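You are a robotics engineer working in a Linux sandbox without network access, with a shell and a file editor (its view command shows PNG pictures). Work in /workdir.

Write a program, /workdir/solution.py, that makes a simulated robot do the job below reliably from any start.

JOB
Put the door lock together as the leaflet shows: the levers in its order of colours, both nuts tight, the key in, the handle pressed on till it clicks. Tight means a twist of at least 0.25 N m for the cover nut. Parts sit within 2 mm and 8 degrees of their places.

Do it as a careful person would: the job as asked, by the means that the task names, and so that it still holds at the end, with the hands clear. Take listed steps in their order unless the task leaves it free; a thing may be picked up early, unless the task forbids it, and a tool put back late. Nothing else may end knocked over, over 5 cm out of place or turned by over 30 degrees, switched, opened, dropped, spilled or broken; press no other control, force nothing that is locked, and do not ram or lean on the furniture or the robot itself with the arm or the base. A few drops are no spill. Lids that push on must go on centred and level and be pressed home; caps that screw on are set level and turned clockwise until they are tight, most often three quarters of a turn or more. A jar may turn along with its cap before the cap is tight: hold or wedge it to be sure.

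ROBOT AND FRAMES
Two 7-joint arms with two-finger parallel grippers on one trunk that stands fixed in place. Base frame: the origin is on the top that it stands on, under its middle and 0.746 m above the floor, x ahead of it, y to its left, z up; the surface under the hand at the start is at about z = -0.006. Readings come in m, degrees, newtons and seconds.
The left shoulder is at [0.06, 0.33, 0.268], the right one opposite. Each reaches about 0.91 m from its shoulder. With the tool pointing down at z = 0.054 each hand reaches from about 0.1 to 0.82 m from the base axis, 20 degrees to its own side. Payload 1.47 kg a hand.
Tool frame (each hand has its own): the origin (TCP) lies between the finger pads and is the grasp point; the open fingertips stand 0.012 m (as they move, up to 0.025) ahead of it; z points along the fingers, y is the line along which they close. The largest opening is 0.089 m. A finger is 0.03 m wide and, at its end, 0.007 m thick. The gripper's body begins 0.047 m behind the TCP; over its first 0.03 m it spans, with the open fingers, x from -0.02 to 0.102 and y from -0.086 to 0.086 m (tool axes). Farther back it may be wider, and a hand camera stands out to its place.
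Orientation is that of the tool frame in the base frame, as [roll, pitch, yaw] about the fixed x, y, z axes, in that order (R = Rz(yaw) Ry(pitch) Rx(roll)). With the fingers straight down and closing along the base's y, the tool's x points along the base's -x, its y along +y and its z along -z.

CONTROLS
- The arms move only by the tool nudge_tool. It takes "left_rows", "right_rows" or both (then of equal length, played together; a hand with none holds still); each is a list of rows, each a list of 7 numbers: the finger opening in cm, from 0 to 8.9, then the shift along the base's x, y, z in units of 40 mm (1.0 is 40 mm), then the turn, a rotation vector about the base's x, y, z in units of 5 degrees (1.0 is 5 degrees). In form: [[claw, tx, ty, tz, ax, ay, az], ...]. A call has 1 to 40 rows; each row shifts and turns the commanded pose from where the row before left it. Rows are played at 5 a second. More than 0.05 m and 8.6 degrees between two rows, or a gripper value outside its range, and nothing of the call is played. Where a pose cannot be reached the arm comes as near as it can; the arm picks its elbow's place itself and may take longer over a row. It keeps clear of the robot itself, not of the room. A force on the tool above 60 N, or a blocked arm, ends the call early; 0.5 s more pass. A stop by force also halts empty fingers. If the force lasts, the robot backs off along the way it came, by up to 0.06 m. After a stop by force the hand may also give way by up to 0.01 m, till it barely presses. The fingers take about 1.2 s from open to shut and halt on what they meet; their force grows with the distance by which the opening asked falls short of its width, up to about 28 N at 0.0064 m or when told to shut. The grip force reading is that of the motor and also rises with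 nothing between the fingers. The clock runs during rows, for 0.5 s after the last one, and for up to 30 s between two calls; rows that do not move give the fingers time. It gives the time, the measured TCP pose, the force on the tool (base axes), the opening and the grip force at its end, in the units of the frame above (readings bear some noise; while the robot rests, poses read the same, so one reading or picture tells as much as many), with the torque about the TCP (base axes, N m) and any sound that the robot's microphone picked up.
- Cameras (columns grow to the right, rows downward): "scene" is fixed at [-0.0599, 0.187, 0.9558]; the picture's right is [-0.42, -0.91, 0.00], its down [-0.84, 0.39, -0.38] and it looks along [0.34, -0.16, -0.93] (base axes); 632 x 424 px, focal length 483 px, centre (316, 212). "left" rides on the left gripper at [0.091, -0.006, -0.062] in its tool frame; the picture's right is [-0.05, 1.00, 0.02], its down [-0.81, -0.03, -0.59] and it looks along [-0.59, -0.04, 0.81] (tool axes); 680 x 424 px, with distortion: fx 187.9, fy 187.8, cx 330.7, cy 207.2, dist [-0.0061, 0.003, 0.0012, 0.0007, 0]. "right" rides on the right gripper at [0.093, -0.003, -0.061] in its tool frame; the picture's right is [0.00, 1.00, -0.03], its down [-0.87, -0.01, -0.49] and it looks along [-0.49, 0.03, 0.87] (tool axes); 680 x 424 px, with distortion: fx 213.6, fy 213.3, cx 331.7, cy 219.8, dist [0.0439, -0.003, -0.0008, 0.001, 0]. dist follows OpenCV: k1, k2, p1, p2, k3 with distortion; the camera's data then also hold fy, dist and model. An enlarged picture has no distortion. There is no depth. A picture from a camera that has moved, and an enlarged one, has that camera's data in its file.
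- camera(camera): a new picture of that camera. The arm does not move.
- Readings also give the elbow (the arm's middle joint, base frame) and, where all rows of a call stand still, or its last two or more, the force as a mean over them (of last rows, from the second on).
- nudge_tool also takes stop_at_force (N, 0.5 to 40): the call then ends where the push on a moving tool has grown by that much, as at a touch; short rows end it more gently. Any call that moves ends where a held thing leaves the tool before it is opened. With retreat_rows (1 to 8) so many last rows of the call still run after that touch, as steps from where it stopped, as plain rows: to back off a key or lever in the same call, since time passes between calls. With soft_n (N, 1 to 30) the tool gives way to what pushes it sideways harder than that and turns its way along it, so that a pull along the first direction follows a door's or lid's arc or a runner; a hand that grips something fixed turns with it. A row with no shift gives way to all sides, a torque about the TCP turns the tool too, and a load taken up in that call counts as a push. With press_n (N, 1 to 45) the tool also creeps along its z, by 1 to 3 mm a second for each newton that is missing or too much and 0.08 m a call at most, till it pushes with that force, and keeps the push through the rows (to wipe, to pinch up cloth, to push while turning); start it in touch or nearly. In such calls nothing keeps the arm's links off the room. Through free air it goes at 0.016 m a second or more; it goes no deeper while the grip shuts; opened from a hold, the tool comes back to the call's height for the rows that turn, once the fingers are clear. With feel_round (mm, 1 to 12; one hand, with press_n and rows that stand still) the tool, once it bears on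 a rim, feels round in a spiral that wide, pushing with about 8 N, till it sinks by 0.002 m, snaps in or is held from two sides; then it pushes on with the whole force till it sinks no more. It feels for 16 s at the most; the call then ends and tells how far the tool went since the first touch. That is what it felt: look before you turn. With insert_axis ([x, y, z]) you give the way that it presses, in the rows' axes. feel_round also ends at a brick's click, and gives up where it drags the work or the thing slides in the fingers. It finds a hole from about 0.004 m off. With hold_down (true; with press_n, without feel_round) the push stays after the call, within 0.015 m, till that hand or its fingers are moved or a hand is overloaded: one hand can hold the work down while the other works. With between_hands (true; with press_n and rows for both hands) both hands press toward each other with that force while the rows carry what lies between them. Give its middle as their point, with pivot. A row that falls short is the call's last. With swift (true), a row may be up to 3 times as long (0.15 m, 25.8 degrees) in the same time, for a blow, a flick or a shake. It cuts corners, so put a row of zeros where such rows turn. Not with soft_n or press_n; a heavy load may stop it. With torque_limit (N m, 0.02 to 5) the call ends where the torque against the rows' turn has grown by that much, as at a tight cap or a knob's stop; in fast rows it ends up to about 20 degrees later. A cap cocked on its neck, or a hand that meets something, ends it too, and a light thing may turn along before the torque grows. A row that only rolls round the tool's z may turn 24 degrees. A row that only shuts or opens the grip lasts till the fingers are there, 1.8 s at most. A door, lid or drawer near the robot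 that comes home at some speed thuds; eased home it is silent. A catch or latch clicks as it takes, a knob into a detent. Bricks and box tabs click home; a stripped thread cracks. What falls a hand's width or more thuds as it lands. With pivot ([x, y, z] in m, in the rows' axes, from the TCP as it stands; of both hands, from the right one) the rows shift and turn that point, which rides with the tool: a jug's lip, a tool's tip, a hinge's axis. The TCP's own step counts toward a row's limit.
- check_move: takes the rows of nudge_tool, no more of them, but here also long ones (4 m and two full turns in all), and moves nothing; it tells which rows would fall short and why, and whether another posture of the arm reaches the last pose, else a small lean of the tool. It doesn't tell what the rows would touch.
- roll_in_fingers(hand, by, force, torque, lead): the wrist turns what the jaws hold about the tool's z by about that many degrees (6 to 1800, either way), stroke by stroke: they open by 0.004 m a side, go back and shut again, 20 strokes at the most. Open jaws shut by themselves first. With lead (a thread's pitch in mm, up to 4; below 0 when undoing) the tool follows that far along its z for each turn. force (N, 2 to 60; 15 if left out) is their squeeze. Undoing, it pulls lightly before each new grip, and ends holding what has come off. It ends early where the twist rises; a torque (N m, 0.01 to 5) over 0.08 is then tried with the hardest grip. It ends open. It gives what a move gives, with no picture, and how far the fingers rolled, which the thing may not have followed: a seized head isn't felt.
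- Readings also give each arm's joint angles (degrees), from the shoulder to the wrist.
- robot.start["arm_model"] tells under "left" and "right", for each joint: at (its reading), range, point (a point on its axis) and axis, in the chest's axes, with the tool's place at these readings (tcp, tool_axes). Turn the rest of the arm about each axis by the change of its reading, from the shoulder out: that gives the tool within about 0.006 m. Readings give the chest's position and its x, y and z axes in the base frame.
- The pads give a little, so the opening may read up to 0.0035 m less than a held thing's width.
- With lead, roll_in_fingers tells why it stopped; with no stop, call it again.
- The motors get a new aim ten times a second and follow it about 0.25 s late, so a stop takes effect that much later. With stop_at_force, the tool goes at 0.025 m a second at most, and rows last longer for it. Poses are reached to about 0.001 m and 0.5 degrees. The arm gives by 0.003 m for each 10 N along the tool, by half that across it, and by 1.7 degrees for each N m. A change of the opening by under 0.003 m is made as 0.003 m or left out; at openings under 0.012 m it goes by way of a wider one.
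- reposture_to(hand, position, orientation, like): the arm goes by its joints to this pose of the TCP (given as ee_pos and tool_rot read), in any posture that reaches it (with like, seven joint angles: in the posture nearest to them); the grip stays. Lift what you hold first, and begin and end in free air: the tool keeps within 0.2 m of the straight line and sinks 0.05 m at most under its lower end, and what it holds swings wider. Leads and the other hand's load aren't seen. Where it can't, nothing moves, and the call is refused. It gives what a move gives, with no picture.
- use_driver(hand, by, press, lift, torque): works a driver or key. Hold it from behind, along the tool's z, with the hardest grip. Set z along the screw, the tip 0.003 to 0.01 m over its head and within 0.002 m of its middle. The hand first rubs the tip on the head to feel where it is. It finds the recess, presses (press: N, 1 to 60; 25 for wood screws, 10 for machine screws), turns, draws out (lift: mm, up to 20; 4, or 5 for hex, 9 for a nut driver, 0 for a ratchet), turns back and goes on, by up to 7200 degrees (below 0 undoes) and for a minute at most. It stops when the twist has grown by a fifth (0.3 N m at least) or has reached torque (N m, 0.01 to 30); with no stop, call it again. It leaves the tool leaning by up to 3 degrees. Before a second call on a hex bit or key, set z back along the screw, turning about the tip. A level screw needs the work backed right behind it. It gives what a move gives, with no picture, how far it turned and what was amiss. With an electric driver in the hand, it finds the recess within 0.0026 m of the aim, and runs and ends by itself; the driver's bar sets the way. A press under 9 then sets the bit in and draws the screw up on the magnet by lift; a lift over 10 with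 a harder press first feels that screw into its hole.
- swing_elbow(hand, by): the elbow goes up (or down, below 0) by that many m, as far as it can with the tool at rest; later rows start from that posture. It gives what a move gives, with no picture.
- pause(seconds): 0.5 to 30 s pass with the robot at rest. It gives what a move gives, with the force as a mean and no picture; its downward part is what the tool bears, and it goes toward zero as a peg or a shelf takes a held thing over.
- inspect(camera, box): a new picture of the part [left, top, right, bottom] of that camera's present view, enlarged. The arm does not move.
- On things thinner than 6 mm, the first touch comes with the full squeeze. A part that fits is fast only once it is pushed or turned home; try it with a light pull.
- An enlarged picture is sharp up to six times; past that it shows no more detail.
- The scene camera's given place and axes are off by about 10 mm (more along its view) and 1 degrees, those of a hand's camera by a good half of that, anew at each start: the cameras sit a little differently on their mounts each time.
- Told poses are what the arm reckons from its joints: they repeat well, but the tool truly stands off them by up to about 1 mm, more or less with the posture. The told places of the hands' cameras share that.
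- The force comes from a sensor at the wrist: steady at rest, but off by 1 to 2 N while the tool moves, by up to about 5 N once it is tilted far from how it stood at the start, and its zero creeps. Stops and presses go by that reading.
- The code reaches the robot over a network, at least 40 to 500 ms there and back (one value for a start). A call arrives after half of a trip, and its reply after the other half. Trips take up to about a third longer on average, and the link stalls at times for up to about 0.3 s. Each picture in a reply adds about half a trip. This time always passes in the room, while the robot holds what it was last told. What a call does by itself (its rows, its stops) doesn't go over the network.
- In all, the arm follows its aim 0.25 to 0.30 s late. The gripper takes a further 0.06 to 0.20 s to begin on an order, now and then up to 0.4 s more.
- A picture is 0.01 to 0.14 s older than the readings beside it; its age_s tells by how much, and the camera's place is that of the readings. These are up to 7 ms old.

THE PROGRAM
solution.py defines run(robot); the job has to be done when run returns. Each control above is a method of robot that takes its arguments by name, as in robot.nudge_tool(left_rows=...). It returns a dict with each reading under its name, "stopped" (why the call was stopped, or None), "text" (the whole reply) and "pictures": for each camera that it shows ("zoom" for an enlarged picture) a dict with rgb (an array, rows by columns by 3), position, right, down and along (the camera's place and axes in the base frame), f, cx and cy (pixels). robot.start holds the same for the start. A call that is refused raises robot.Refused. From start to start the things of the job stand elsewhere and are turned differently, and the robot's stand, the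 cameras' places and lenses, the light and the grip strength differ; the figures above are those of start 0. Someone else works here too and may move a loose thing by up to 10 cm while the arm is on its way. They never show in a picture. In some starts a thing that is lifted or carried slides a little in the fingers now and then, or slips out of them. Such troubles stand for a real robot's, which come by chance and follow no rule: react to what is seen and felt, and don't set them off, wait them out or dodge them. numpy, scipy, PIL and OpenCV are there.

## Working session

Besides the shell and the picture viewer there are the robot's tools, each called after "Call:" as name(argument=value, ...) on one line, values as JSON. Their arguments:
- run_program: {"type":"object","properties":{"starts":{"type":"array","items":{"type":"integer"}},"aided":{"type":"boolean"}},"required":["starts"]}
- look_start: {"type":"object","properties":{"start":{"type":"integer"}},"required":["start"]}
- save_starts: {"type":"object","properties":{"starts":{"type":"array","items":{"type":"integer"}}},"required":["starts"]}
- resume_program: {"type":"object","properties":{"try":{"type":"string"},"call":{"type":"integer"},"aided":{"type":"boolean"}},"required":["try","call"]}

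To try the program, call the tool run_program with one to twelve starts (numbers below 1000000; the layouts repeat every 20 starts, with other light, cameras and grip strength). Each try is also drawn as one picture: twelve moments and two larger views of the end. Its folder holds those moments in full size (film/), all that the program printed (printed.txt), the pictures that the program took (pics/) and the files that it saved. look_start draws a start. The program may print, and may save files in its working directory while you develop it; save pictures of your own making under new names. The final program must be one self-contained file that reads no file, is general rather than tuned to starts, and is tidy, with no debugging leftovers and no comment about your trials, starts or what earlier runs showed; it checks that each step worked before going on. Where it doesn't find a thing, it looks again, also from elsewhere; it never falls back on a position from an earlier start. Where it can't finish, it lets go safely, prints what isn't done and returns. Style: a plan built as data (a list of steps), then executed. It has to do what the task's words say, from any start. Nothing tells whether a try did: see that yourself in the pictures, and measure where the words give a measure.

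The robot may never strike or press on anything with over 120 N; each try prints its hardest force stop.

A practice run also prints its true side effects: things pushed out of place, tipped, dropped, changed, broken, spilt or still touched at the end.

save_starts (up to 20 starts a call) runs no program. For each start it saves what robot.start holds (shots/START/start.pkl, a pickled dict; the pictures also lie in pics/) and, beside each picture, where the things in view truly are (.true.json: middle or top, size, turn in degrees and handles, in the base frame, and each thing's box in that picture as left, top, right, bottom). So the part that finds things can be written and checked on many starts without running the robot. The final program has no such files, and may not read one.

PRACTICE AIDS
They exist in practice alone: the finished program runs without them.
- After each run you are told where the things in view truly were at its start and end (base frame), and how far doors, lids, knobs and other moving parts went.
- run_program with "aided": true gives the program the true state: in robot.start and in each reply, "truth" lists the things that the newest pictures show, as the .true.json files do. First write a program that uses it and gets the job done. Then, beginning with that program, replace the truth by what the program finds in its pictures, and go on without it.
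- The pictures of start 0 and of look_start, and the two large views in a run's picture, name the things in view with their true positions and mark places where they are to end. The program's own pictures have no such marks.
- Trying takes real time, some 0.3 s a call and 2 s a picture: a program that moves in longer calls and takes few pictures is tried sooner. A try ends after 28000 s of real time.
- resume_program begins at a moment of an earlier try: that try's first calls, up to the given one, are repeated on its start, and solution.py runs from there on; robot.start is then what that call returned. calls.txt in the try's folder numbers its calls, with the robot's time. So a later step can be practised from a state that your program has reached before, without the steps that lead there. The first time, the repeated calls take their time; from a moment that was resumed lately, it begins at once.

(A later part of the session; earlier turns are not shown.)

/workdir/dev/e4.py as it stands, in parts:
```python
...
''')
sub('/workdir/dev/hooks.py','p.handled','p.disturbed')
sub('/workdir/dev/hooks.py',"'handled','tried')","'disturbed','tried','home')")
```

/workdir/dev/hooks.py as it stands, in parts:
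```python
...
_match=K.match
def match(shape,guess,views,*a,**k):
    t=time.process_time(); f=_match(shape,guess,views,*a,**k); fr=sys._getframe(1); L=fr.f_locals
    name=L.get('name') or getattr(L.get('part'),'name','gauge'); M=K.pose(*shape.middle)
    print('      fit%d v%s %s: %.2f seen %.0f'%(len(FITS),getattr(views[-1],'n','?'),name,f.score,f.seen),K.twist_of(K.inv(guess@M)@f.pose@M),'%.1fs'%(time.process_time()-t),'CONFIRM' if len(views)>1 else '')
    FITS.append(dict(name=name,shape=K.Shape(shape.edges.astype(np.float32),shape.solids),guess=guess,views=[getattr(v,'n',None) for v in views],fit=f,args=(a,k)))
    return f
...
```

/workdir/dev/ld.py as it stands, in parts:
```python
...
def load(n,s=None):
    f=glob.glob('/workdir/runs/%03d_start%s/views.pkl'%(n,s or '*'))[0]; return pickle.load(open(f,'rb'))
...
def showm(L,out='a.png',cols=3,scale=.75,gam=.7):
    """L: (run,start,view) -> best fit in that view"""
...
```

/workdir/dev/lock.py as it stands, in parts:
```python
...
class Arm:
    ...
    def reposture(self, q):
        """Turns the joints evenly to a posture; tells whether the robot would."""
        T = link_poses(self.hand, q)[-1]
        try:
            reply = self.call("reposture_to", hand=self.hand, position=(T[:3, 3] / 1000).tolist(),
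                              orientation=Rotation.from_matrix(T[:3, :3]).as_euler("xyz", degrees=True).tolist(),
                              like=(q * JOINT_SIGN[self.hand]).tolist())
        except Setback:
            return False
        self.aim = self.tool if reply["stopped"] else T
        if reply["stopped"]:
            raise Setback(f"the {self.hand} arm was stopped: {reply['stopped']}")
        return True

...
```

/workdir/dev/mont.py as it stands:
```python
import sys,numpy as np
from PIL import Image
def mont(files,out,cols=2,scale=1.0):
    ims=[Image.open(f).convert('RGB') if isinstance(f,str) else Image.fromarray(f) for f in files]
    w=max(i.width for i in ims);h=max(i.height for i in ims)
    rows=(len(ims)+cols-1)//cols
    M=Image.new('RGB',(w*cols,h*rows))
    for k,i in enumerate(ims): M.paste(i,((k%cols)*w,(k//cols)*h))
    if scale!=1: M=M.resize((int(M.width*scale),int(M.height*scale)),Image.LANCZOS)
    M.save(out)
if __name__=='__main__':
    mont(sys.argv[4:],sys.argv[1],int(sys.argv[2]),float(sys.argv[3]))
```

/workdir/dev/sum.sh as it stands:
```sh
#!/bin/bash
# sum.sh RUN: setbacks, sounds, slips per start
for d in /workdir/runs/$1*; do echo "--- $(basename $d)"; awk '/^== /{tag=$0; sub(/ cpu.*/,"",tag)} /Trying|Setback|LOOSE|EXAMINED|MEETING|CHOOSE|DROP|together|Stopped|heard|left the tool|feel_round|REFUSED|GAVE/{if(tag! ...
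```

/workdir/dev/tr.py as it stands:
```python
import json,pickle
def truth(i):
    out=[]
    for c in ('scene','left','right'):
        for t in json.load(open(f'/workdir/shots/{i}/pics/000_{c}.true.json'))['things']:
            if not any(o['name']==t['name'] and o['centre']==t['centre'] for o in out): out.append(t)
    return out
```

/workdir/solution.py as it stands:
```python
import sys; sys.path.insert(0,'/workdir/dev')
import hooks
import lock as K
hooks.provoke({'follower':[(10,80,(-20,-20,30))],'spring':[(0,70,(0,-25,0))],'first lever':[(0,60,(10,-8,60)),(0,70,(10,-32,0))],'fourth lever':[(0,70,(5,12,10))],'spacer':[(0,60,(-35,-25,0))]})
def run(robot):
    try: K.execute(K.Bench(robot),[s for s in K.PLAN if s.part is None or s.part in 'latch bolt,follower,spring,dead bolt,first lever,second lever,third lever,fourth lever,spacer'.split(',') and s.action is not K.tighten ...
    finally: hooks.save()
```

```bash
cd /workdir; dev/sum.sh 057_start130 150 | grep -v "REFUSED" | sed 's/Setback: //; s/PRINT/!/; s/  */ /g' | tail -n +111 | grep -v "EXAMINED fourth.*-> 0.[0-3]\|EXAMINED case" | cut -c1-125 | head -50;  dev/sum.sh 057_start134 150 | grep -v "REFUSED\|EXAMINED case" | sed 's/Setback: //; s/PRINT/!/; s/  */ /g' | cut -c1-125 | head -75
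```

```text
 EXAMINED fourth lever at [241. -56. 2.] -> 0.44 [238.4 -55.3 -4.6] up [ 0. 0. -1.] low 1.5 v446 9s
 EXAMINED/RUMMAGED fourth lever at [243. -61.] -> 0.00 [284.2 -61.7 5.5] up [-0.02 1. 0.01] low -0.3 v458 115s
 EXAMINED fourth lever at [261. -72. 26.] -> 0.59 [240.8 -55.9 5.1] up [-0.01 0.5 -0.87] low 4.8 v468 11s
 EXAMINED/RUMMAGED fourth lever at [242. -35.] -> 0.33 [269.8 33. 22.2] up [ 0. -0.98 -0.18] low 17.1 v477 136s
 CHOOSE right [ 23. 0. 3. -97. 126. 34.] lean 0.0 w 62.2 cost 13 SPARE room -4.0 at [ 252. -35. 7. 85. -136. -37.] v478 10s
! the fingers met something beside the fourth lever.
 EXAMINED fourth lever at [242. -56. 2.] -> 0.44 [238.5 -54.5 -4. ] up [ 0. 0. -1.] low 2.1 v493 9s
 EXAMINED fourth lever at [273. -78. 18.] -> 0.61 [241. -55.6 5. ] up [ 0.02 0.51 -0.86] low 4.6 v499 10s
 EXAMINED/RUMMAGED fourth lever at [240. -56.] -> 0.01 [285.3 23.8 5.4] up [-0.01 -0.99 -0.17] low -0.2 v505 134s
 LOOSE fourth lever [ 6.39 21.42 -1.73 149.01 -2.45 0.84]
 EXAMINED fourth lever at [244. -51. 2.] -> 0.43 [241.8 -49.8 -4.1] up [ 0. 0. -1.] low 2.0 v520 9s
 EXAMINED/RUMMAGED fourth lever at [241. -56.] -> 0.35 [285.4 29.3 6.1] up [-0.01 -0.98 -0.2 ] low 0.6 v532 139s
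 EXAMINED/RUMMAGED fourth lever at [245. -30.] -> 0.15 [270.7 40.8 6.5] up [ 0.05 -0.99 -0.11] low 1.0 v548 133s
 EXAMINED fourth lever at [226. -71. 26.] -> 0.45 [243. -50.2 2.1] up [ 0. -0. -1.] low 8.2 v558 11s
 EXAMINED/RUMMAGED fourth lever at [371. -56.] -> 0.38 [308.7 -19. 5.5] up [-0.01 -0.97 -0.25] low 0.0 v564 133s
 EXAMINED/RUMMAGED fourth lever at [281. 68.] -> 0.41 [291.2 33.7 6.2] up [-0.01 -0.95 -0.31] low 0.8 v583 132s
 EXAMINED/RUMMAGED fourth lever at [136. 21.] -> 0.43 [177.7 -47.6 7.8] up [-0.02 0.96 -0.27] low 2.2 v593 132s
 EXAMINED/RUMMAGED fourth lever at [ 136. -132.] -> 0.47 [ 200.2 -236.1 23.6] up [ 0.02 0.97 -0.22] low 18.3 v606 114s
 CHOOSE right [ 23. -0. 3. -78. 79. 62.] lean 0.0 w 62.2 cost 11 SPARE room 11.5 at [ 204. -213. 23. 75. -83. -65.] v607 3s
! the fourth lever is not where it should be.
 EXAMINED fourth lever at [251. -89. 2.] -> 0.60 [244. -51. 5.4] up [-0. 0.51 -0.86] low 5.2 v614 9s
 EXAMINED/RUMMAGED fourth lever at [ 200. -236.] -> 0.45 [ 197.9 -225.6 32.1] up [ 0.93 -0.34 -0.1 ] low 8.2 v626 113s
 LOOSE fourth lever [ 6.51 21.65 -0.58 149.23 -2.68 -1.1 ]
 CHOOSE right [ 23. 2. 4. -110. 110. 30.] lean 0.0 w 62.1 cost 11 SPARE room -4.3 at [ 255. -31. 7. 83. -136. -38.] v627 8s
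! the fingers met something beside the fourth lever.
 EXAMINED fourth lever at [244. -54. 2.] -> 0.44 [242.6 -53.2 2.9] up [-0. 0. -1.] low 9.0 v642 7s
 EXAMINED fourth lever at [274. -75. 26.] -> 0.52 [242.8 -53.2 3.8] up [-0.04 0.37 -0.93] low 4.3 v645 9s
 EXAMINED/RUMMAGED fourth lever at [244. -51.] -> 0.44 [298.7 26.4 5.7] up [-0.02 0.96 -0.27] low 0.2 v654 110s
 LOOSE fourth lever [ 6.06 21.27 -1.34 158.14 -3.65 -3.86]
! the fourth lever is not where it should be.
 EXAMINED fourth lever at [244. -53. 2.] -> 0.41 [242. -53.3 2. ] up [ 0. 0. -1.] low 8.1 v662 9s
 EXAMINED/RUMMAGED fourth lever at [243. -53.] -> 0.45 [285.9 32.5 6.5] up [-0.02 0.96 -0.27] low 0.8 v674 111s
 EXAMINED fourth lever at [258. -70. 2.] -> 0.51 [243.3 -53.5 4.4] up [ 0. 0.33 -0.94] low 6.4 v684 9s
 EXAMINED/RUMMAGED fourth lever at [373. -53.] -> 0.32 [294.9 -49.8 5.5] up [-0.01 0.97 -0.26] low -0.1 v693 119s
 LOOSE fourth lever [ 6.02 21.32 -1.61 160.67 -2.81 -0.52]
 CHOOSE left [ 23. 15. 10. -117. 117. 20.] lean 0.0 w 61.9 cost 18 SPARE room -2.3 at [ 254. -33. 6. 87. -144. -24.] v694 9s
! the fingers met something beside the fourth lever.
 EXAMINED fourth lever at [244. -54. 2.] -> 0.42 [244.1 -54.2 8.8] up [-0. -0. -1.] low 15.0 v709 9s
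 EXAMINED fourth lever at [260. -70. 10.] -> 0.60 [243.3 -53.7 5.1] up [ 0.01 0.52 -0.85] low 4.7 v712 9s
 EXAMINED fourth lever at [274. -76. 26.] -> 0.59 [243.3 -54. 5.2] up [ 0. 0.5 -0.87] low 5.2 v715 9s
 EXAMINED/RUMMAGED fourth lever at [243. -53.] -> 0.32 [292.4 24.8 14.7] up [ 0.34 -0.92 -0.18] low 2.3 v721 118s
 LOOSE fourth lever [ 6.57 21.19 -1.08 148.47 -2.55 0.11]
 EXAMINED fourth lever at [241. -51. 2.] -> 0.44 [238.7 -49.7 -4.6] up [ 0. 0. -1.] low 1.5 v736 7s
 EXAMINED fourth lever at [258. -65. 26.] -> 0.49 [241.6 -52.1 9.8] up [ 0. -0. -1.] low 15.9 v742 9s
 EXAMINED/RUMMAGED fourth lever at [244. -54.] -> 0.38 [290. 31.9 6.6] up [-0.01 -0.96 -0.27] low 1.3 v748 119s
 EXAMINED/RUMMAGED fourth lever at [374. -54.] -> 0.39 [306.7 -14.6 11.5] up [-0.02 0.97 -0.26] low 5.8 v767 114s
 EXAMINED fourth lever at [223. -71. 26.] -> 0.44 [239.8 -50.4 2.4] up [ 0. -0. -1.] low 8.5 v777 7s
 EXAMINED/RUMMAGED fourth lever at [284. 70.] -> 0.24 [281. 30.4 5.8] up [-0.01 0.99 -0.15] low 0.3 v786 120s
 CHOOSE right [ 3. -0. 3. -0. 180. 0.] lean 15 w 24.8 cost 12 SPARE room -0.6 at [ 252. -31. 11. 94. -154. 0.] v787 8s
! the fourth lever is not where it should be.
--- 057_start134
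== set_in latch bolt call 46
 #70 t139 l nudge [ 330.5 -134.2 31.4] g29.5 F [-0.1 0.5 0.5] {'press_n': 5, 'insert_axis': [0, 0, -1], 'feel_round': 3} the 
== set_in follower call 76
 DROP follower (-20, -20, 30)
! practice drop.
 EXAMINED follower at [256. -44. 4.] -> 0.67 [253.2 -62.7 6.5] up [-0.42 -0.24 -0.88] low 2.2 v50 12s
 LOOSE follower [ 19.12 -25.48 24.54 -44.64 144.82 -8.45]
 CHOOSE right [ 1. 1. 5. 162. 38. -41.] lean 0.0 w 18.1 cost 12 SPARE room 6.2 at [246. -63. 19. 41. 152. -29.] v51 4s
 MEETING 11.9 0 [array([-0.23, 0.97, 0.05]), array([-0.23, -0.97, 0.05])] gap 135 4s
 LOOSE follower [-0.2 0.31 0.07 0. 0.12 4.86]
! the follower does not sit right.
 LOOSE follower [-0.2 0.31 0.07 0. 0.12 4.86]
 CHOOSE left [ 0. 0. 16. 0. 0. 0.] lean 0 w 18.0 cost 0 room 1.4 at [261. -34. -6. 0. 0. -60.] v66 4s
 #186 t403 l nudge [261.3 -36.5 38.1] g18.7 F [0.5 2. 4.5] {'press_n': 5, 'insert_axis': [0, 0, -1], 'feel_round': 3} the lef
 LOOSE follower [-0.25 0.54 0.06 -0.01 0.13 10.88]
! the follower does not sit right.
 LOOSE follower [-0.25 0.54 0.06 -0.01 0.13 10.88]
 CHOOSE left [ 0. 0. 20. 0. 0. 90.] lean -20 w 18.0 cost 10 room -0.2 at [260. -36. -6. 0. 0. -54.] v78 7s
== set_in spring call 218
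 DROP spring (0, -25, 0)
! practice drop.
 EXAMINED spring at [306. -68. 20.] -> 0.27 [310.7 -66.2 2.1] up [-0. 0. 1.] low 5.9 v98 8s
 EXAMINED spring at [325. -99. 12.] -> 0.27 [ 317.8 -109.6 6. ] up [0. 0. 1.] low 9.8 v101 8s
 EXAMINED spring at [318. -78. 4.] -> 0.29 [312.1 -67.1 0. ] up [-0. 0. 1.] low 3.9 v104 8s
 EXAMINED/RUMMAGED spring at [250. -94.] -> 0.51 [236.7 -64.9 -0.6] up [ 0.07 -0.16 -0.98] low 2.4 v110 82s
 LOOSE spring [ 73.58 50.23 -5.56 -162.59 -49.19 -2.16]
 CHOOSE left [-13. 0. 3. 171. 1. 6.] lean 0.0 w 9.4 cost 16 SPARE room 1.1 at [ 237. -65. -1. -46. -167. 12.] v111 26s
 MEETING inf 0s
! the spring has to be gripped anew.
 EXAMINED spring at [ 338. -107. 20.] -> 0.27 [ 329.9 -104.2 -4.7] up [0. 0. 1.] low -0.9 v120 8s
 EXAMINED spring at [315. -64. -4.] -> 0.27 [311.8 -66.9 -1. ] up [ 0. -0. 1.] low 2.8 v123 7s
 EXAMINED spring at [297. -38. -4.] -> 0.23 [292.3 -20.5 -3.2] up [-0. -0. 1.] low 0.6 v126 8s
 EXAMINED/RUMMAGED spring at [393. -80.] -> 0.53 [394. -82.1 -6.1] up [-0.02 1. 0. ] low -2.5 v132 86s
 LOOSE spring [ -9.08 -84.73 -11.17 87.75 -24.24 -26.15]
 CHOOSE left [ 0. -0. 1. -63. 80. 81.] lean 0.0 w 24.6 cost 11 SPARE room 20.0 at [394. -82. -6. 71. 65. 63.] v133 18s
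! the fingers missed the spring.
 EXAMINED spring at [ 335. -111. -4.] -> 0.27 [ 332.1 -105.9 -1.2] up [ 0. -0. 1.] low 2.6 v141 8s
 EXAMINED spring at [ 340. -101. 28.] -> 0.26 [ 330.2 -113.2 10.2] up [0. 0. 1.] low 14.0 v144 8s
 EXAMINED spring at [296. -29. -4.] -> 0.22 [290.9 -23.3 11.8] up [-0. 0. 1.] low 15.6 v147 8s
 EXAMINED/RUMMAGED spring at [395. -80.] -> 0.51 [393.8 -81.9 -6.6] up [ 0.01 -0.07 1. ] low -2.8 v153 89s
 EXAMINED spring at [312. -66. -4.] -> 0.28 [311.9 -66. -2.7] up [-0. -0. 1.] low 1.2 v160 8s
 EXAMINED spring at [ 316. -109. -4.] -> 0.27 [ 314.8 -105.9 11.7] up [0. 0. 1.] low 15.5 v163 8s
 EXAMINED spring at [328. -99. 4.] -> 0.26 [ 320.4 -102.9 14.9] up [ 0. -0. 1.] low 18.8 v166 8s
 EXAMINED/RUMMAGED spring at [273. -84.] -> 0.24 [ 249.7 -116.1 6.6] up [ 0.95 -0.1 0.29] low 2.3 v172 85s
 LOOSE spring [ 8.75 84.57 -11.67 -4.14 0.81 -30.77]
 CHOOSE left [ 0. 0. -2. 0. 0. 90.] lean -20 w 27.0 cost 10 room 20.0 at [394. -82. -7. -3. 3. -95.] v173 1s
== set_in dead bolt call 450
 #478 t1232 l nudge [ 294.7 -150.1 26.1] g33.5 F [-0.1 0. -2.3] {'press_n': 5, 'insert_axis': [0, 0, -1], 'feel_round': 3} th
== set_in first lever call 484
 DROP first lever (10, -8, 60)
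! practice drop.
 EXAMINED first lever at [ 272. -102. 0.] -> 0.83 [ 272.1 -102.6 -1.6] up [-0. -0. 1.] low 5.5 v204 7s
 LOOSE first lever [ 15.49 -18.87 -0.53 -0.14 0.16 65.96]
 CHOOSE left [40. 0. 0. 0. 0. 0.] lean -20 w 24.5 cost 10 room -0.8 at [ 250. -103. -3. -0. 0. 2.] v205 8s
! the fingers met something beside the first lever.
 EXAMINED first lever at [ 272. -103. 1.] -> 0.89 [ 272.1 -102.6 -1.4] up [-0.01 -0. 1. ] low 5.6 v220 5s
 LOOSE first lever [ 15.53 -18.92 0.27 -0.32 0.37 65.86]
 EXAMINED first lever at [ 265. -102. 1.] -> 0.88 [ 265.3 -101.7 -1.6] up [-0. -0. 1.] low 5.5 v235 5s
 CHOOSE left [40. 0. 0. 0. 0. 0.] lean 0 w 24.5 cost 0 room -1.1 at [243. -98. -3. -0. 0. -10.] v236 6s
! the fingers missed the first lever.
 EXAMINED first lever at [270. -98. 1.] -> 0.88 [270.1 -98.1 -1.2] up [-0.01 -0. 1. ] low 5.7 v251 7s
 LOOSE first lever [ 20.51 -26.47 0.41 -0.45 0.47 88.92]
 EXAMINED first lever at [273. -99. 0.] -> 0.87 [273.3 -99.1 -0.9] up [-0.01 0. 1. ] low 6.0 v266 7s
 CHOOSE left [ 5. -0. -0. -0. -0. 0.] lean 0.0 w 23.9 cost 19 SPARE room -1.0 at [ 253. -109. -2. -0. 0. 25.] v267 9s
 MEETING inf 1s
! the first lever has to be gripped anew.
 EXAMINED first lever at [393. -80. -7.] -> 0.81 [393.1 -80.6 -8.2] up [0. 0. 1.] low -1.0 v276 7s
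 LOOSE first lever [ 41.55 125.49 -6.66 0.06 -0.04 -32.25]
 CHOOSE left [40. 0. 0. 0. 0. 0.] lean 0 w 24.5 cost 0 room 5.8 at [395. -58. -10. 0. -0. -96.] v277 2s
 DROP first lever (10, -32, 0)
! practice drop.
 EXAMINED first lever at [ 254. -107. 0.] -> 0.82 [ 254. -107.4 -0.7] up [ 0. -0. 1.] low 6.5 v286 6s
 LOOSE first lever [ -0.42 -23.63 0.79 -0.03 -0.15 2.32]
 CHOOSE left [20. -0. 0. 0. 0. 0.] lean 0.0 w 24.2 cost 21 SPARE room -1.1 at [243. -88. -2. -0. -0. -61.] v287 13s
```

```bash
cd /workdir && dev/sum.sh 057_start134 150 | grep -v "REFUSED\|EXAMINED case" | sed 's/Setback: //; s/PRINT/!/; s/  */ /g' | cut -c1-125 | tail -n +76 | head -30; n=$(grep -n "v287" runs/057_start134/log.txt | head -1 | cut -d: -f1); sed -n "$n,+14p" runs/057_start134/log.txt | cut -c1-170; n=$(grep -n "CHOOSE.*v274" runs/057_start130/log.txt | head -1 | cut -d: -f1); sed -n "$n,+16p" runs/057_start130/log.txt | cut -c1-170; cd dev; python3 -c "
from ld import *
showm([(57,130,275),(57,130,431),(57,130,419),(57,130,146),(57,134,132),(57,134,133)],scale=.8)"
```

```text
! the fingers missed the first lever.
 EXAMINED first lever at [341. -74. 9.] -> 0.00 [329. -81.1 7.2] up [ 0. 0. -1.] low 14.4 v302 8s
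 EXAMINED/RUMMAGED first lever at [ 254. -107.] -> 0.38 [317.9 -20.8 3.7] up [-0.01 0.97 -0.23] low -0.2 v308 105s
 EXAMINED first lever at [215. 88. 9.] -> 0.62 [213.9 89.5 6.9] up [ 0. 0. -1.] low 14.1 v315 6s
 EXAMINED first lever at [267. 105. 9.] -> 0.00 [265.9 106.3 6.9] up [ 0. -0. 1.] low 14.1 v318 6s
 EXAMINED/RUMMAGED first lever at [289. -73.] -> 0.00 [350.6 -85.3 2.9] up [-0.02 1. 0.02] low -1.3 v324 106s
 LOOSE first lever [-191.44 28.34 11.06 179.42 -13.91 -0.07]
 EXAMINED first lever at [215. 89. 9.] -> 0.63 [214.1 89.1 6.5] up [ 0. 0. -1.] low 13.7 v339 6s
 CHOOSE right [ 22. -0. 2. -127. 127. 0.] lean 0 w 59.8 cost 0 SPARE room 2.5 at [ 206. 110. 8. 148. -103. -0.] v340 0s
 MEETING 31.7 0 [array([0., 1., 0.]), array([ 0., -1., 0.])] gap 127 5s
! the fingers missed the first lever.
 MEETING 31.8 0 [array([0., 1., 0.]), array([ 0., -1., 0.])] gap 126 5s
! the fingers missed the first lever.
 MEETING 31.8 0 [array([0., 1., 0.]), array([ 0., -1., 0.])] gap 126 5s
! the fingers missed the first lever.
 MEETING 31.8 0 [array([0. , 1. , 0.01]), array([ 0. , -1. , 0.01])] gap 126 5s
! the fingers missed the first lever.
 MEETING 31.8 0 [array([0. , 1. , 0.01]), array([ 0. , -1. , 0.01])] gap 126 5s
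! the fingers missed the first lever.
 MEETING 31.8 0 [array([0. , 1. , 0.01]), array([ 0. , -1. , 0.01])] gap 126 5s
! the fingers missed the first lever.
 MEETING 31.8 0 [array([0. , 1. , 0.01]), array([ 0. , -1. , 0.01])] gap 126 5s
! the fingers missed the first lever.
 MEETING 31.9 0 [array([0. , 1. , 0.01]), array([ 0. , -1. , 0.01])] gap 126 5s
! the fingers missed the first lever.
! Stopped: 14 attempts to put the first lever in failed. Not done: put the first lever in, put the second lever in, put the t
   CHOOSE left [20. -0.  0.  0.  0.  0.] lean 0.0 w 24.2 cost 21 SPARE room -1.1 at [243. -88.  -2.  -0.  -0. -61.] v287 13s
   #719 t1824 l repos [ 252.7 -104.9  121.3] g88.7 F [ 0.  -0.1 -0.6] [-67.   9.   1. 125.  -0.  46.  -5.] cl96  
      fit5963 v287 first lever: 0.87 seen 207 [-0.82  0.37  0.6  -0.    0.13 -0.01] 0.0s 
   #721 t1827 l nudge [ 252.7 -105.1  121.7] g35.2 F [-0.2  0.1 -0.5]  
   #722 t1831 l nudge [ 252.6 -104.6   41.7] g35.2 F [-0.2 -0.2 -0.4] {'stop_at_force': 6} 
      fit5964 v288 first lever: 0.86 seen 175 [-0.06  0.07 -0.13  0.03 -0.08  0.  ] 0.0s 
   #724 t1833 l pause [ 252.7 -104.6   41.9] g35.2 F [-0.2 -0.1 -0.3] {'seconds': 0.6} 
   #725 t1835 l nudge [ 252.4 -105.    29.8] g35.2 F [-0.4 -0.1 -0.5] {'stop_at_force': 5} 
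   #726 t1836 l nudge [ 252.2 -104.8   23.7] g35.2 F [ 0.  -0.1 -0.3] {'stop_at_force': 5} 
   #727 t1842 l nudge [ 252.3 -104.9   24.6] g5.5 F [-0.9  0.7  0.1]  
   #728 t1844 l nudge [ 252.4 -104.9   24.5] g29.3 F [-0.1  0.2 -0.7]  
   #729 t1846 l nudge [ 252.2 -104.6  117.1] g29.3 F [-0.3 -0.2 -0.7]  
PRINT Setback: the fingers missed the first lever.
   SEEK case 289
   #730 t1849 l repos [297.3 -28.5 197.3] g29.3 F [-0.3 -0.1 -0.6] [-53. -12.   6. 140. -33.  46.  92.] cl134  
   CHOOSE right [23. 13.  0.  2. -2. 90.] lean 0.0 w 62.1 cost 16 SPARE room 2.6 at [ 217.   -8.   -3.   -8.   -3. -110.] v274 13s
   #735 t2017 l repos [296.9 350.6 594. ] g88.7 F [ 0.2 -0.5 -0.2] [  3. -20.   1.  70.   0. 130.  -1.] cl133  
   #736 t2020 r repos [222.4 -31.9 121.2] g88.7 F [0.1 0.4 0.1] [ 70. -10.  -8. 146.  -3.  52.  84.] cl108  
      fit10067 v274 first lever: 0.86 seen 218 [ 0.21  0.19  0.14 -0.    0.07  0.27] 0.0s 
   #738 t2023 r nudge [222.6 -31.  121.2] g72.8 F [ 0.   0.3 -0.1]  
   #739 t2027 r nudge [223.9 -29.6  37.9] g72.8 F [-0.2  0.3 -0.1] {'stop_at_force': 6} 
      fit10068 v275 first lever: 0.87 seen 191 [-0.02 -0.45 -0.1   0.01  0.16 -0.03] 0.0s 
   #741 t2029 r pause [223.8 -29.6  37.9] g72.8 F [-0.2  0.2 -0.1] {'seconds': 0.6} 
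   #742 t2031 r nudge [223.3 -31.1  25.8] g72.8 F [-0.3  0.3  0. ] {'stop_at_force': 5} 
   #743 t2032 r nudge [223.2 -31.4  19. ] g72.8 F [-0.1  0.2  0. ] {'stop_at_force': 5} 
   #744 t2034 r nudge [223.2 -30.9  21.3] g56.8 F [0.  0.  3.7]  
   #745 t2036 r nudge [223.  -31.1  21.3] g66.9 F [0.  0.3 0. ]  
   #746 t2039 r nudge [222.5 -31.9 122.2] g67.3 F [ 0.   0.4 -0.1]  
PRINT Setback: the fingers missed the first lever.
   SEEK first lever 276
   #747 t2042 r repos [ 219.8 -331.6  577.4] g66.9 F [-0.4  0.2  0.1] [-38. -35.  19.  80.  -0. 135.   2.] cl129  
   #748 t2046 l repos [246.6 -20.9 201.1] g88.7 F [-0.3 -1.4 -0.2] [-64.  -9.  17. 135. -33.  63. 120.] cl133  Traceback (most recent call last):
  File "<string>", line 3, in <module>
    showm([(57,130,275),(57,130,431),(57,130,419),(57,130,146),(57,134,132),(57,134,133)],scale=.8)
    ~~~~~^^^^^^^^^^^^^^^^^^^^^^^^^^^^^^^^^^^^^^^^^^^^^^^^^^^^^^^^^^^^^^^^^^^^^^^^^^^^^^^^^^^^^^^^^^
  File "/workdir/dev/ld.py", line 52, in showm
    if (r,s) not in cache: cache.clear();cache[r,s]=load(r,s)
                                                    ~~~~^^^^^
  File "/workdir/dev/ld.py", line 8, in load
    f=glob.glob('/workdir/runs/%03d_start%s/views.pkl'%(n,s or '*'))[0]; return pickle.load(open(f,'rb'))
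                                                                                ~~~~~~~~~~~^^^^^^^^^^^^^^
EOFError: Ran out of input
```

View /workdir/dev/a.png

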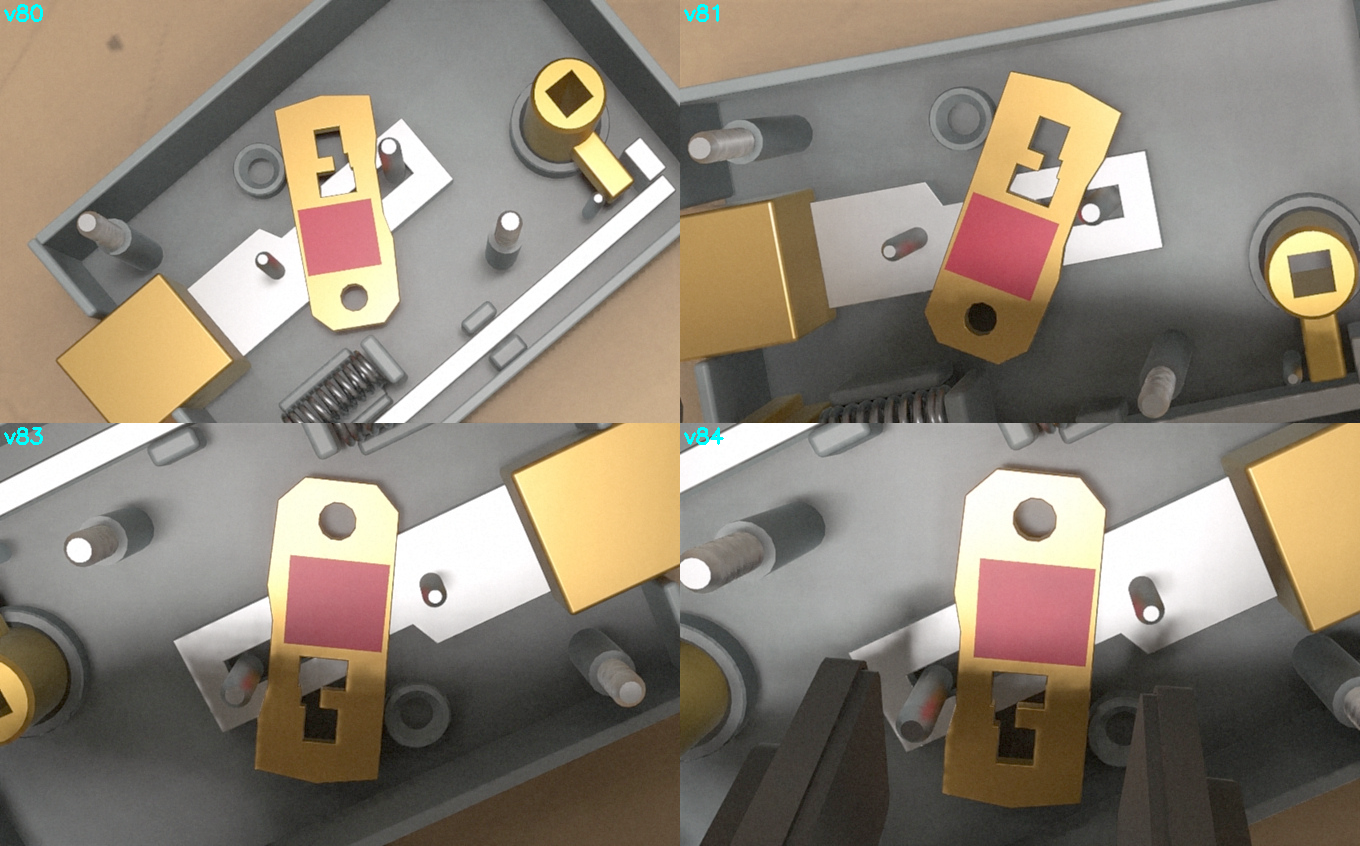

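```bash
cd /workdir && ls -la runs/057*/*.pkl; grep "^== " runs/057_start130/log.txt | tail -1; tail -2 runs/057_start130/log.txt | cut -c1-150; n=$(grep -n "CHOOSE.*v340" runs/057_start134/log.txt | head -1 | cut -d: -f1); sed -n "$((n+9)),+34p" runs/057_start134/log.txt | cut -c1-150 | sed 's/  */ /g'; cd dev; python3 - <<'E'
s=open('hooks.py').read()
s=s.replace('''def match(shape,guess,views,*a,**k):
''','''def match(shape,guess,views,*a,**k):
    if k.get('sure')==0: return _match(shape,guess,views,*a,**k)
''')
open('hooks.py','w').write(s)
from ld import *
D=load(57,134);D['fits']=[F for F in D['fits'] if F['args'][1].get('sure')!=0];pickle.dump(D,open('../runs/057_start134/views.pkl','wb'));del D
showm([(57,134,n) for n in (288,303,304,305,344,346)],scale=.8)
E
```

```text
-rw-r--r-- 1 agent agent  154789187 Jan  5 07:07 runs/057_start130/ck.pkl
-rw-r--r-- 1 agent agent 1159604094 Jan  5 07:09 runs/057_start130/views.pkl
-rw-r--r-- 1 agent agent   71984879 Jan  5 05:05 runs/057_start134/ck.pkl
-rw-r--r-- 1 agent agent  440513510 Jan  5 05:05 runs/057_start134/views.pkl
== set_in fourth lever call 924 cpu 1220
   #2277 t7332 l repos [296.5 351.  593.9] g72.8 F [ 0.1 -1.4 -0.4] [  4. -20.   0.  70.   0. 130.  -0.] cl133  
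PRINT Stopped: 14 attempts to put the fourth lever in failed. Not done: put the fourth lever in, put the spacer on, bring the hands clear.
 #841 t2204 r nudge [214. 88.4 23.1] g70.7 F [0.3 0.7 1.1] {'stop_at_force': 3} 
 #842 t2206 r nudge [214.1 88.5 23.4] g59.5 F [0.1 0.6 1.3] 
 #843 t2208 r nudge [214.1 88.4 67.8] g59.5 F [0.2 0.9 0.8] 
 #844 t2210 r pause [214.1 88.5 67.6] g59.5 F [0. 0.8 0.8] {'seconds': 0.6} 
 #845 t2212 r nudge [214.1 88.7 116.9] g59.5 F [0.2 0.6 0.9] 
 fit10188 v? first lever: 0.65 seen 133 [ 0.26 0.08 -0.2 0.35 0.04 -0.21] 1.0s 
 held [-0.08 -0.26 3.25 -0.04 -0.35 0.21] to seat [-190.34 27.8 103.75 -179.29 13.38 -0.24]
 MEETING 31.7 0 [array([0., 1., 0.]), array([ 0., -1., 0.])] gap 127 5s
 #847 t2220 r repos [214. 94.5 298. ] g59.5 F [-0.2 0.4 0.6] [ 71. -5. -2. 111. 1. 75. 48.] cl97 
 #848 t2222 r repos [338.6 -85.4 189.7] g59.5 F [0.5 0.4 0.4] [ 76. 12. -76. 158. 94. 101. 20.] cl68 
 #849 t2224 l nudge [296.2 350.4 593.9] g34.8 F [-0.5 0.1 -0.3] 
 #850 t2226 r nudge [337.6 -14.6 190. ] g59.5 F [0.7 0.7 0.6] 
 fit10189 v? first lever: 0.70 seen 133 [ 0.07 -0.06 -0.12 0.18 0.07 0.06] 1.1s 
 held [-0.02 -0.34 3.37 -0.11 -0.54 0.15] to seat [-20.71 108.79 192.79 53.44 -90.27 -89.53]
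 #852 t2231 l repos [318.8 94.8 189.9] g34.8 F [ 0.3 -0.1 -0.9] [ -86. -28. 90. 162. -77. 65. -112.] cl68 
 #853 t2232 l nudge [318.4 95.7 190.1] g34.8 F [ 0.2 -0.4 -0.9] {'stop_at_force': 6} 
 #855 t2235 l nudge [318.7 55.9 189.9] g34.8 F [ 0.1 -0.2 -1. ] {'stop_at_force': 6} 
 #857 t2237 l nudge [318.2 37.7 189.6] g34.8 F [ 0.2 0. -1. ] {'stop_at_force': 6} 
 fit10190 v346 first lever: 0.48 seen 456 [-0.43 0.7 -0.46 -0.04 -0.21 -0.15] 0.1s CONFIRM
 #859 t2240 l nudge [318.4 24.8 190.8] g34.8 F [ 0.1 -0.4 -1.4] {'stop_at_force': 5} 
 #860 t2246 l nudge [318.2 24.9 190.5] g30.0 F [ 0.2 0.5 -1.6] 
 #861 t2247 l nudge [318.2 24.9 190.5] g34.5 F [ 0.3 0. -1.1] 
 #862 t2250 l nudge [318.9 94. 189.5] g34.5 F [ 0. -0.3 -1.2] 
PRINT Setback: the fingers missed the first lever.
 #863 t2252 r nudge [337.8 -15.4 193.6] g59.5 F [0.1 0.8 0.1] 
 MEETING 31.8 0 [array([0., 1., 0.]), array([ 0., -1., 0.])] gap 126 5s
 #864 t2260 l repos [296.9 350.3 594.1] g34.5 F [-0.3 0.1 -0.5] [ 4. -20. 0. 70. 0. 130. -0.] cl134 
 #865 t2261 r repos [338.2 -85.5 189.1] g59.5 F [0.3 0.6 0.5] [ 77. 14. -78. 158. 94. 103. 20.] cl68 
 #866 t2262 r nudge [338. -14.8 189.6] g59.5 F [0.4 0.8 0.8] 
 fit10191 v? first lever: 0.71 seen 133 [ 0.02 -0.03 -0.03 0.03 0.03 -0.01] 1.1s 
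 held [ 0.01 -0.36 3.4 -0.13 -0.57 0.16] to seat [-20.76 108.96 192.31 53.31 -90.34 -89.75]
 #868 t2267 l repos [320.1 94.3 189.7] g34.5 F [ 0.3 -0.1 -1.1] [ -86. -29. 90. 162. -76. 64. -112.] cl68 
 #869 t2268 l nudge [319.8 95.6 189. ] g34.5 F [ 0.2 -0.5 -1. ] {'stop_at_force': 6} 
 #871 t2271 l nudge [318.9 55.5 188.9] g34.5 F [ 0.1 -0.3 -1.1] {'stop_at_force': 6} 
 #873 t2274 l nudge [318.8 37.8 189.2] g34.5 F [ 0. -0.3 -1.1] {'stop_at_force': 6} 
```

View /workdir/dev/a.png

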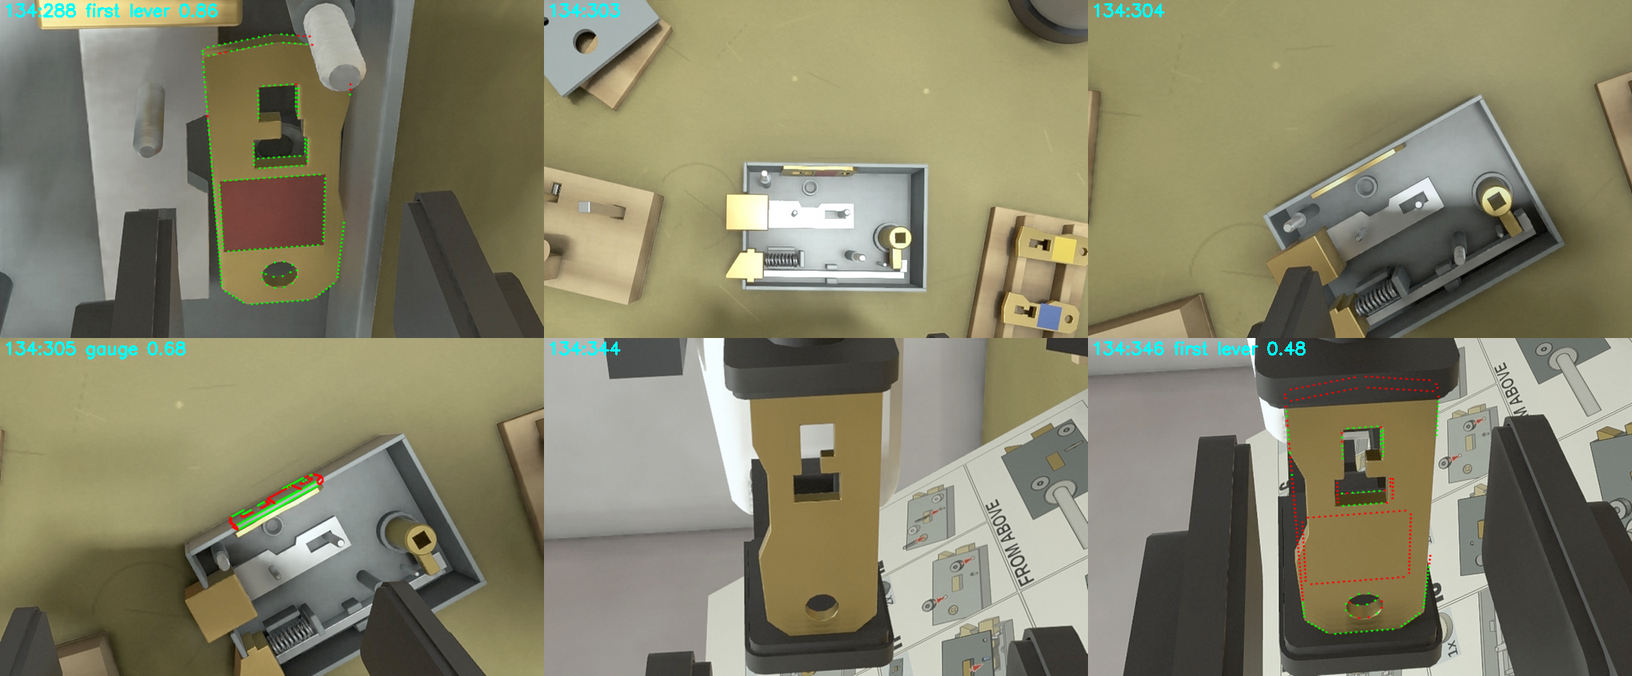

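```bash
cd /workdir && ls && wc -l src/*.py && cat build.sh && rm -f runs/057_start130/views.pkl; df -h /workdir | tail -1
```

```text
build.sh
dev
pics
runs
shots
solution.py
src
start0
    82 src/10_geometry.py
    84 src/20_kinematics.py
   181 src/30_shapes.py
   163 src/35_drawings.py
   163 src/40_vision.py
   106 src/45_search.py
   128 src/50_room.py
   216 src/55_arm.py
   266 src/60_parts.py
   352 src/65_bench.py
   371 src/70_steps.py
    81 src/71_fingertips.py
    90 src/72_both_hands.py
   107 src/75_nuts.py
    84 src/80_plan.py
  2474 total
#!/bin/bash
# concatenates src/*.py into dev/lock.py; with "final" also into solution.py
cd /workdir
python3 - <<'P'
import glob
open('dev/lock.py','w').write('\n\n'.join(open(f).read() for f in sorted(glob.glob('src/*.py'))))
P
[ "$1" = final ] && cp dev/lock.py solution.py
true
/dev/vda        252G   11G   71G  14% /
```

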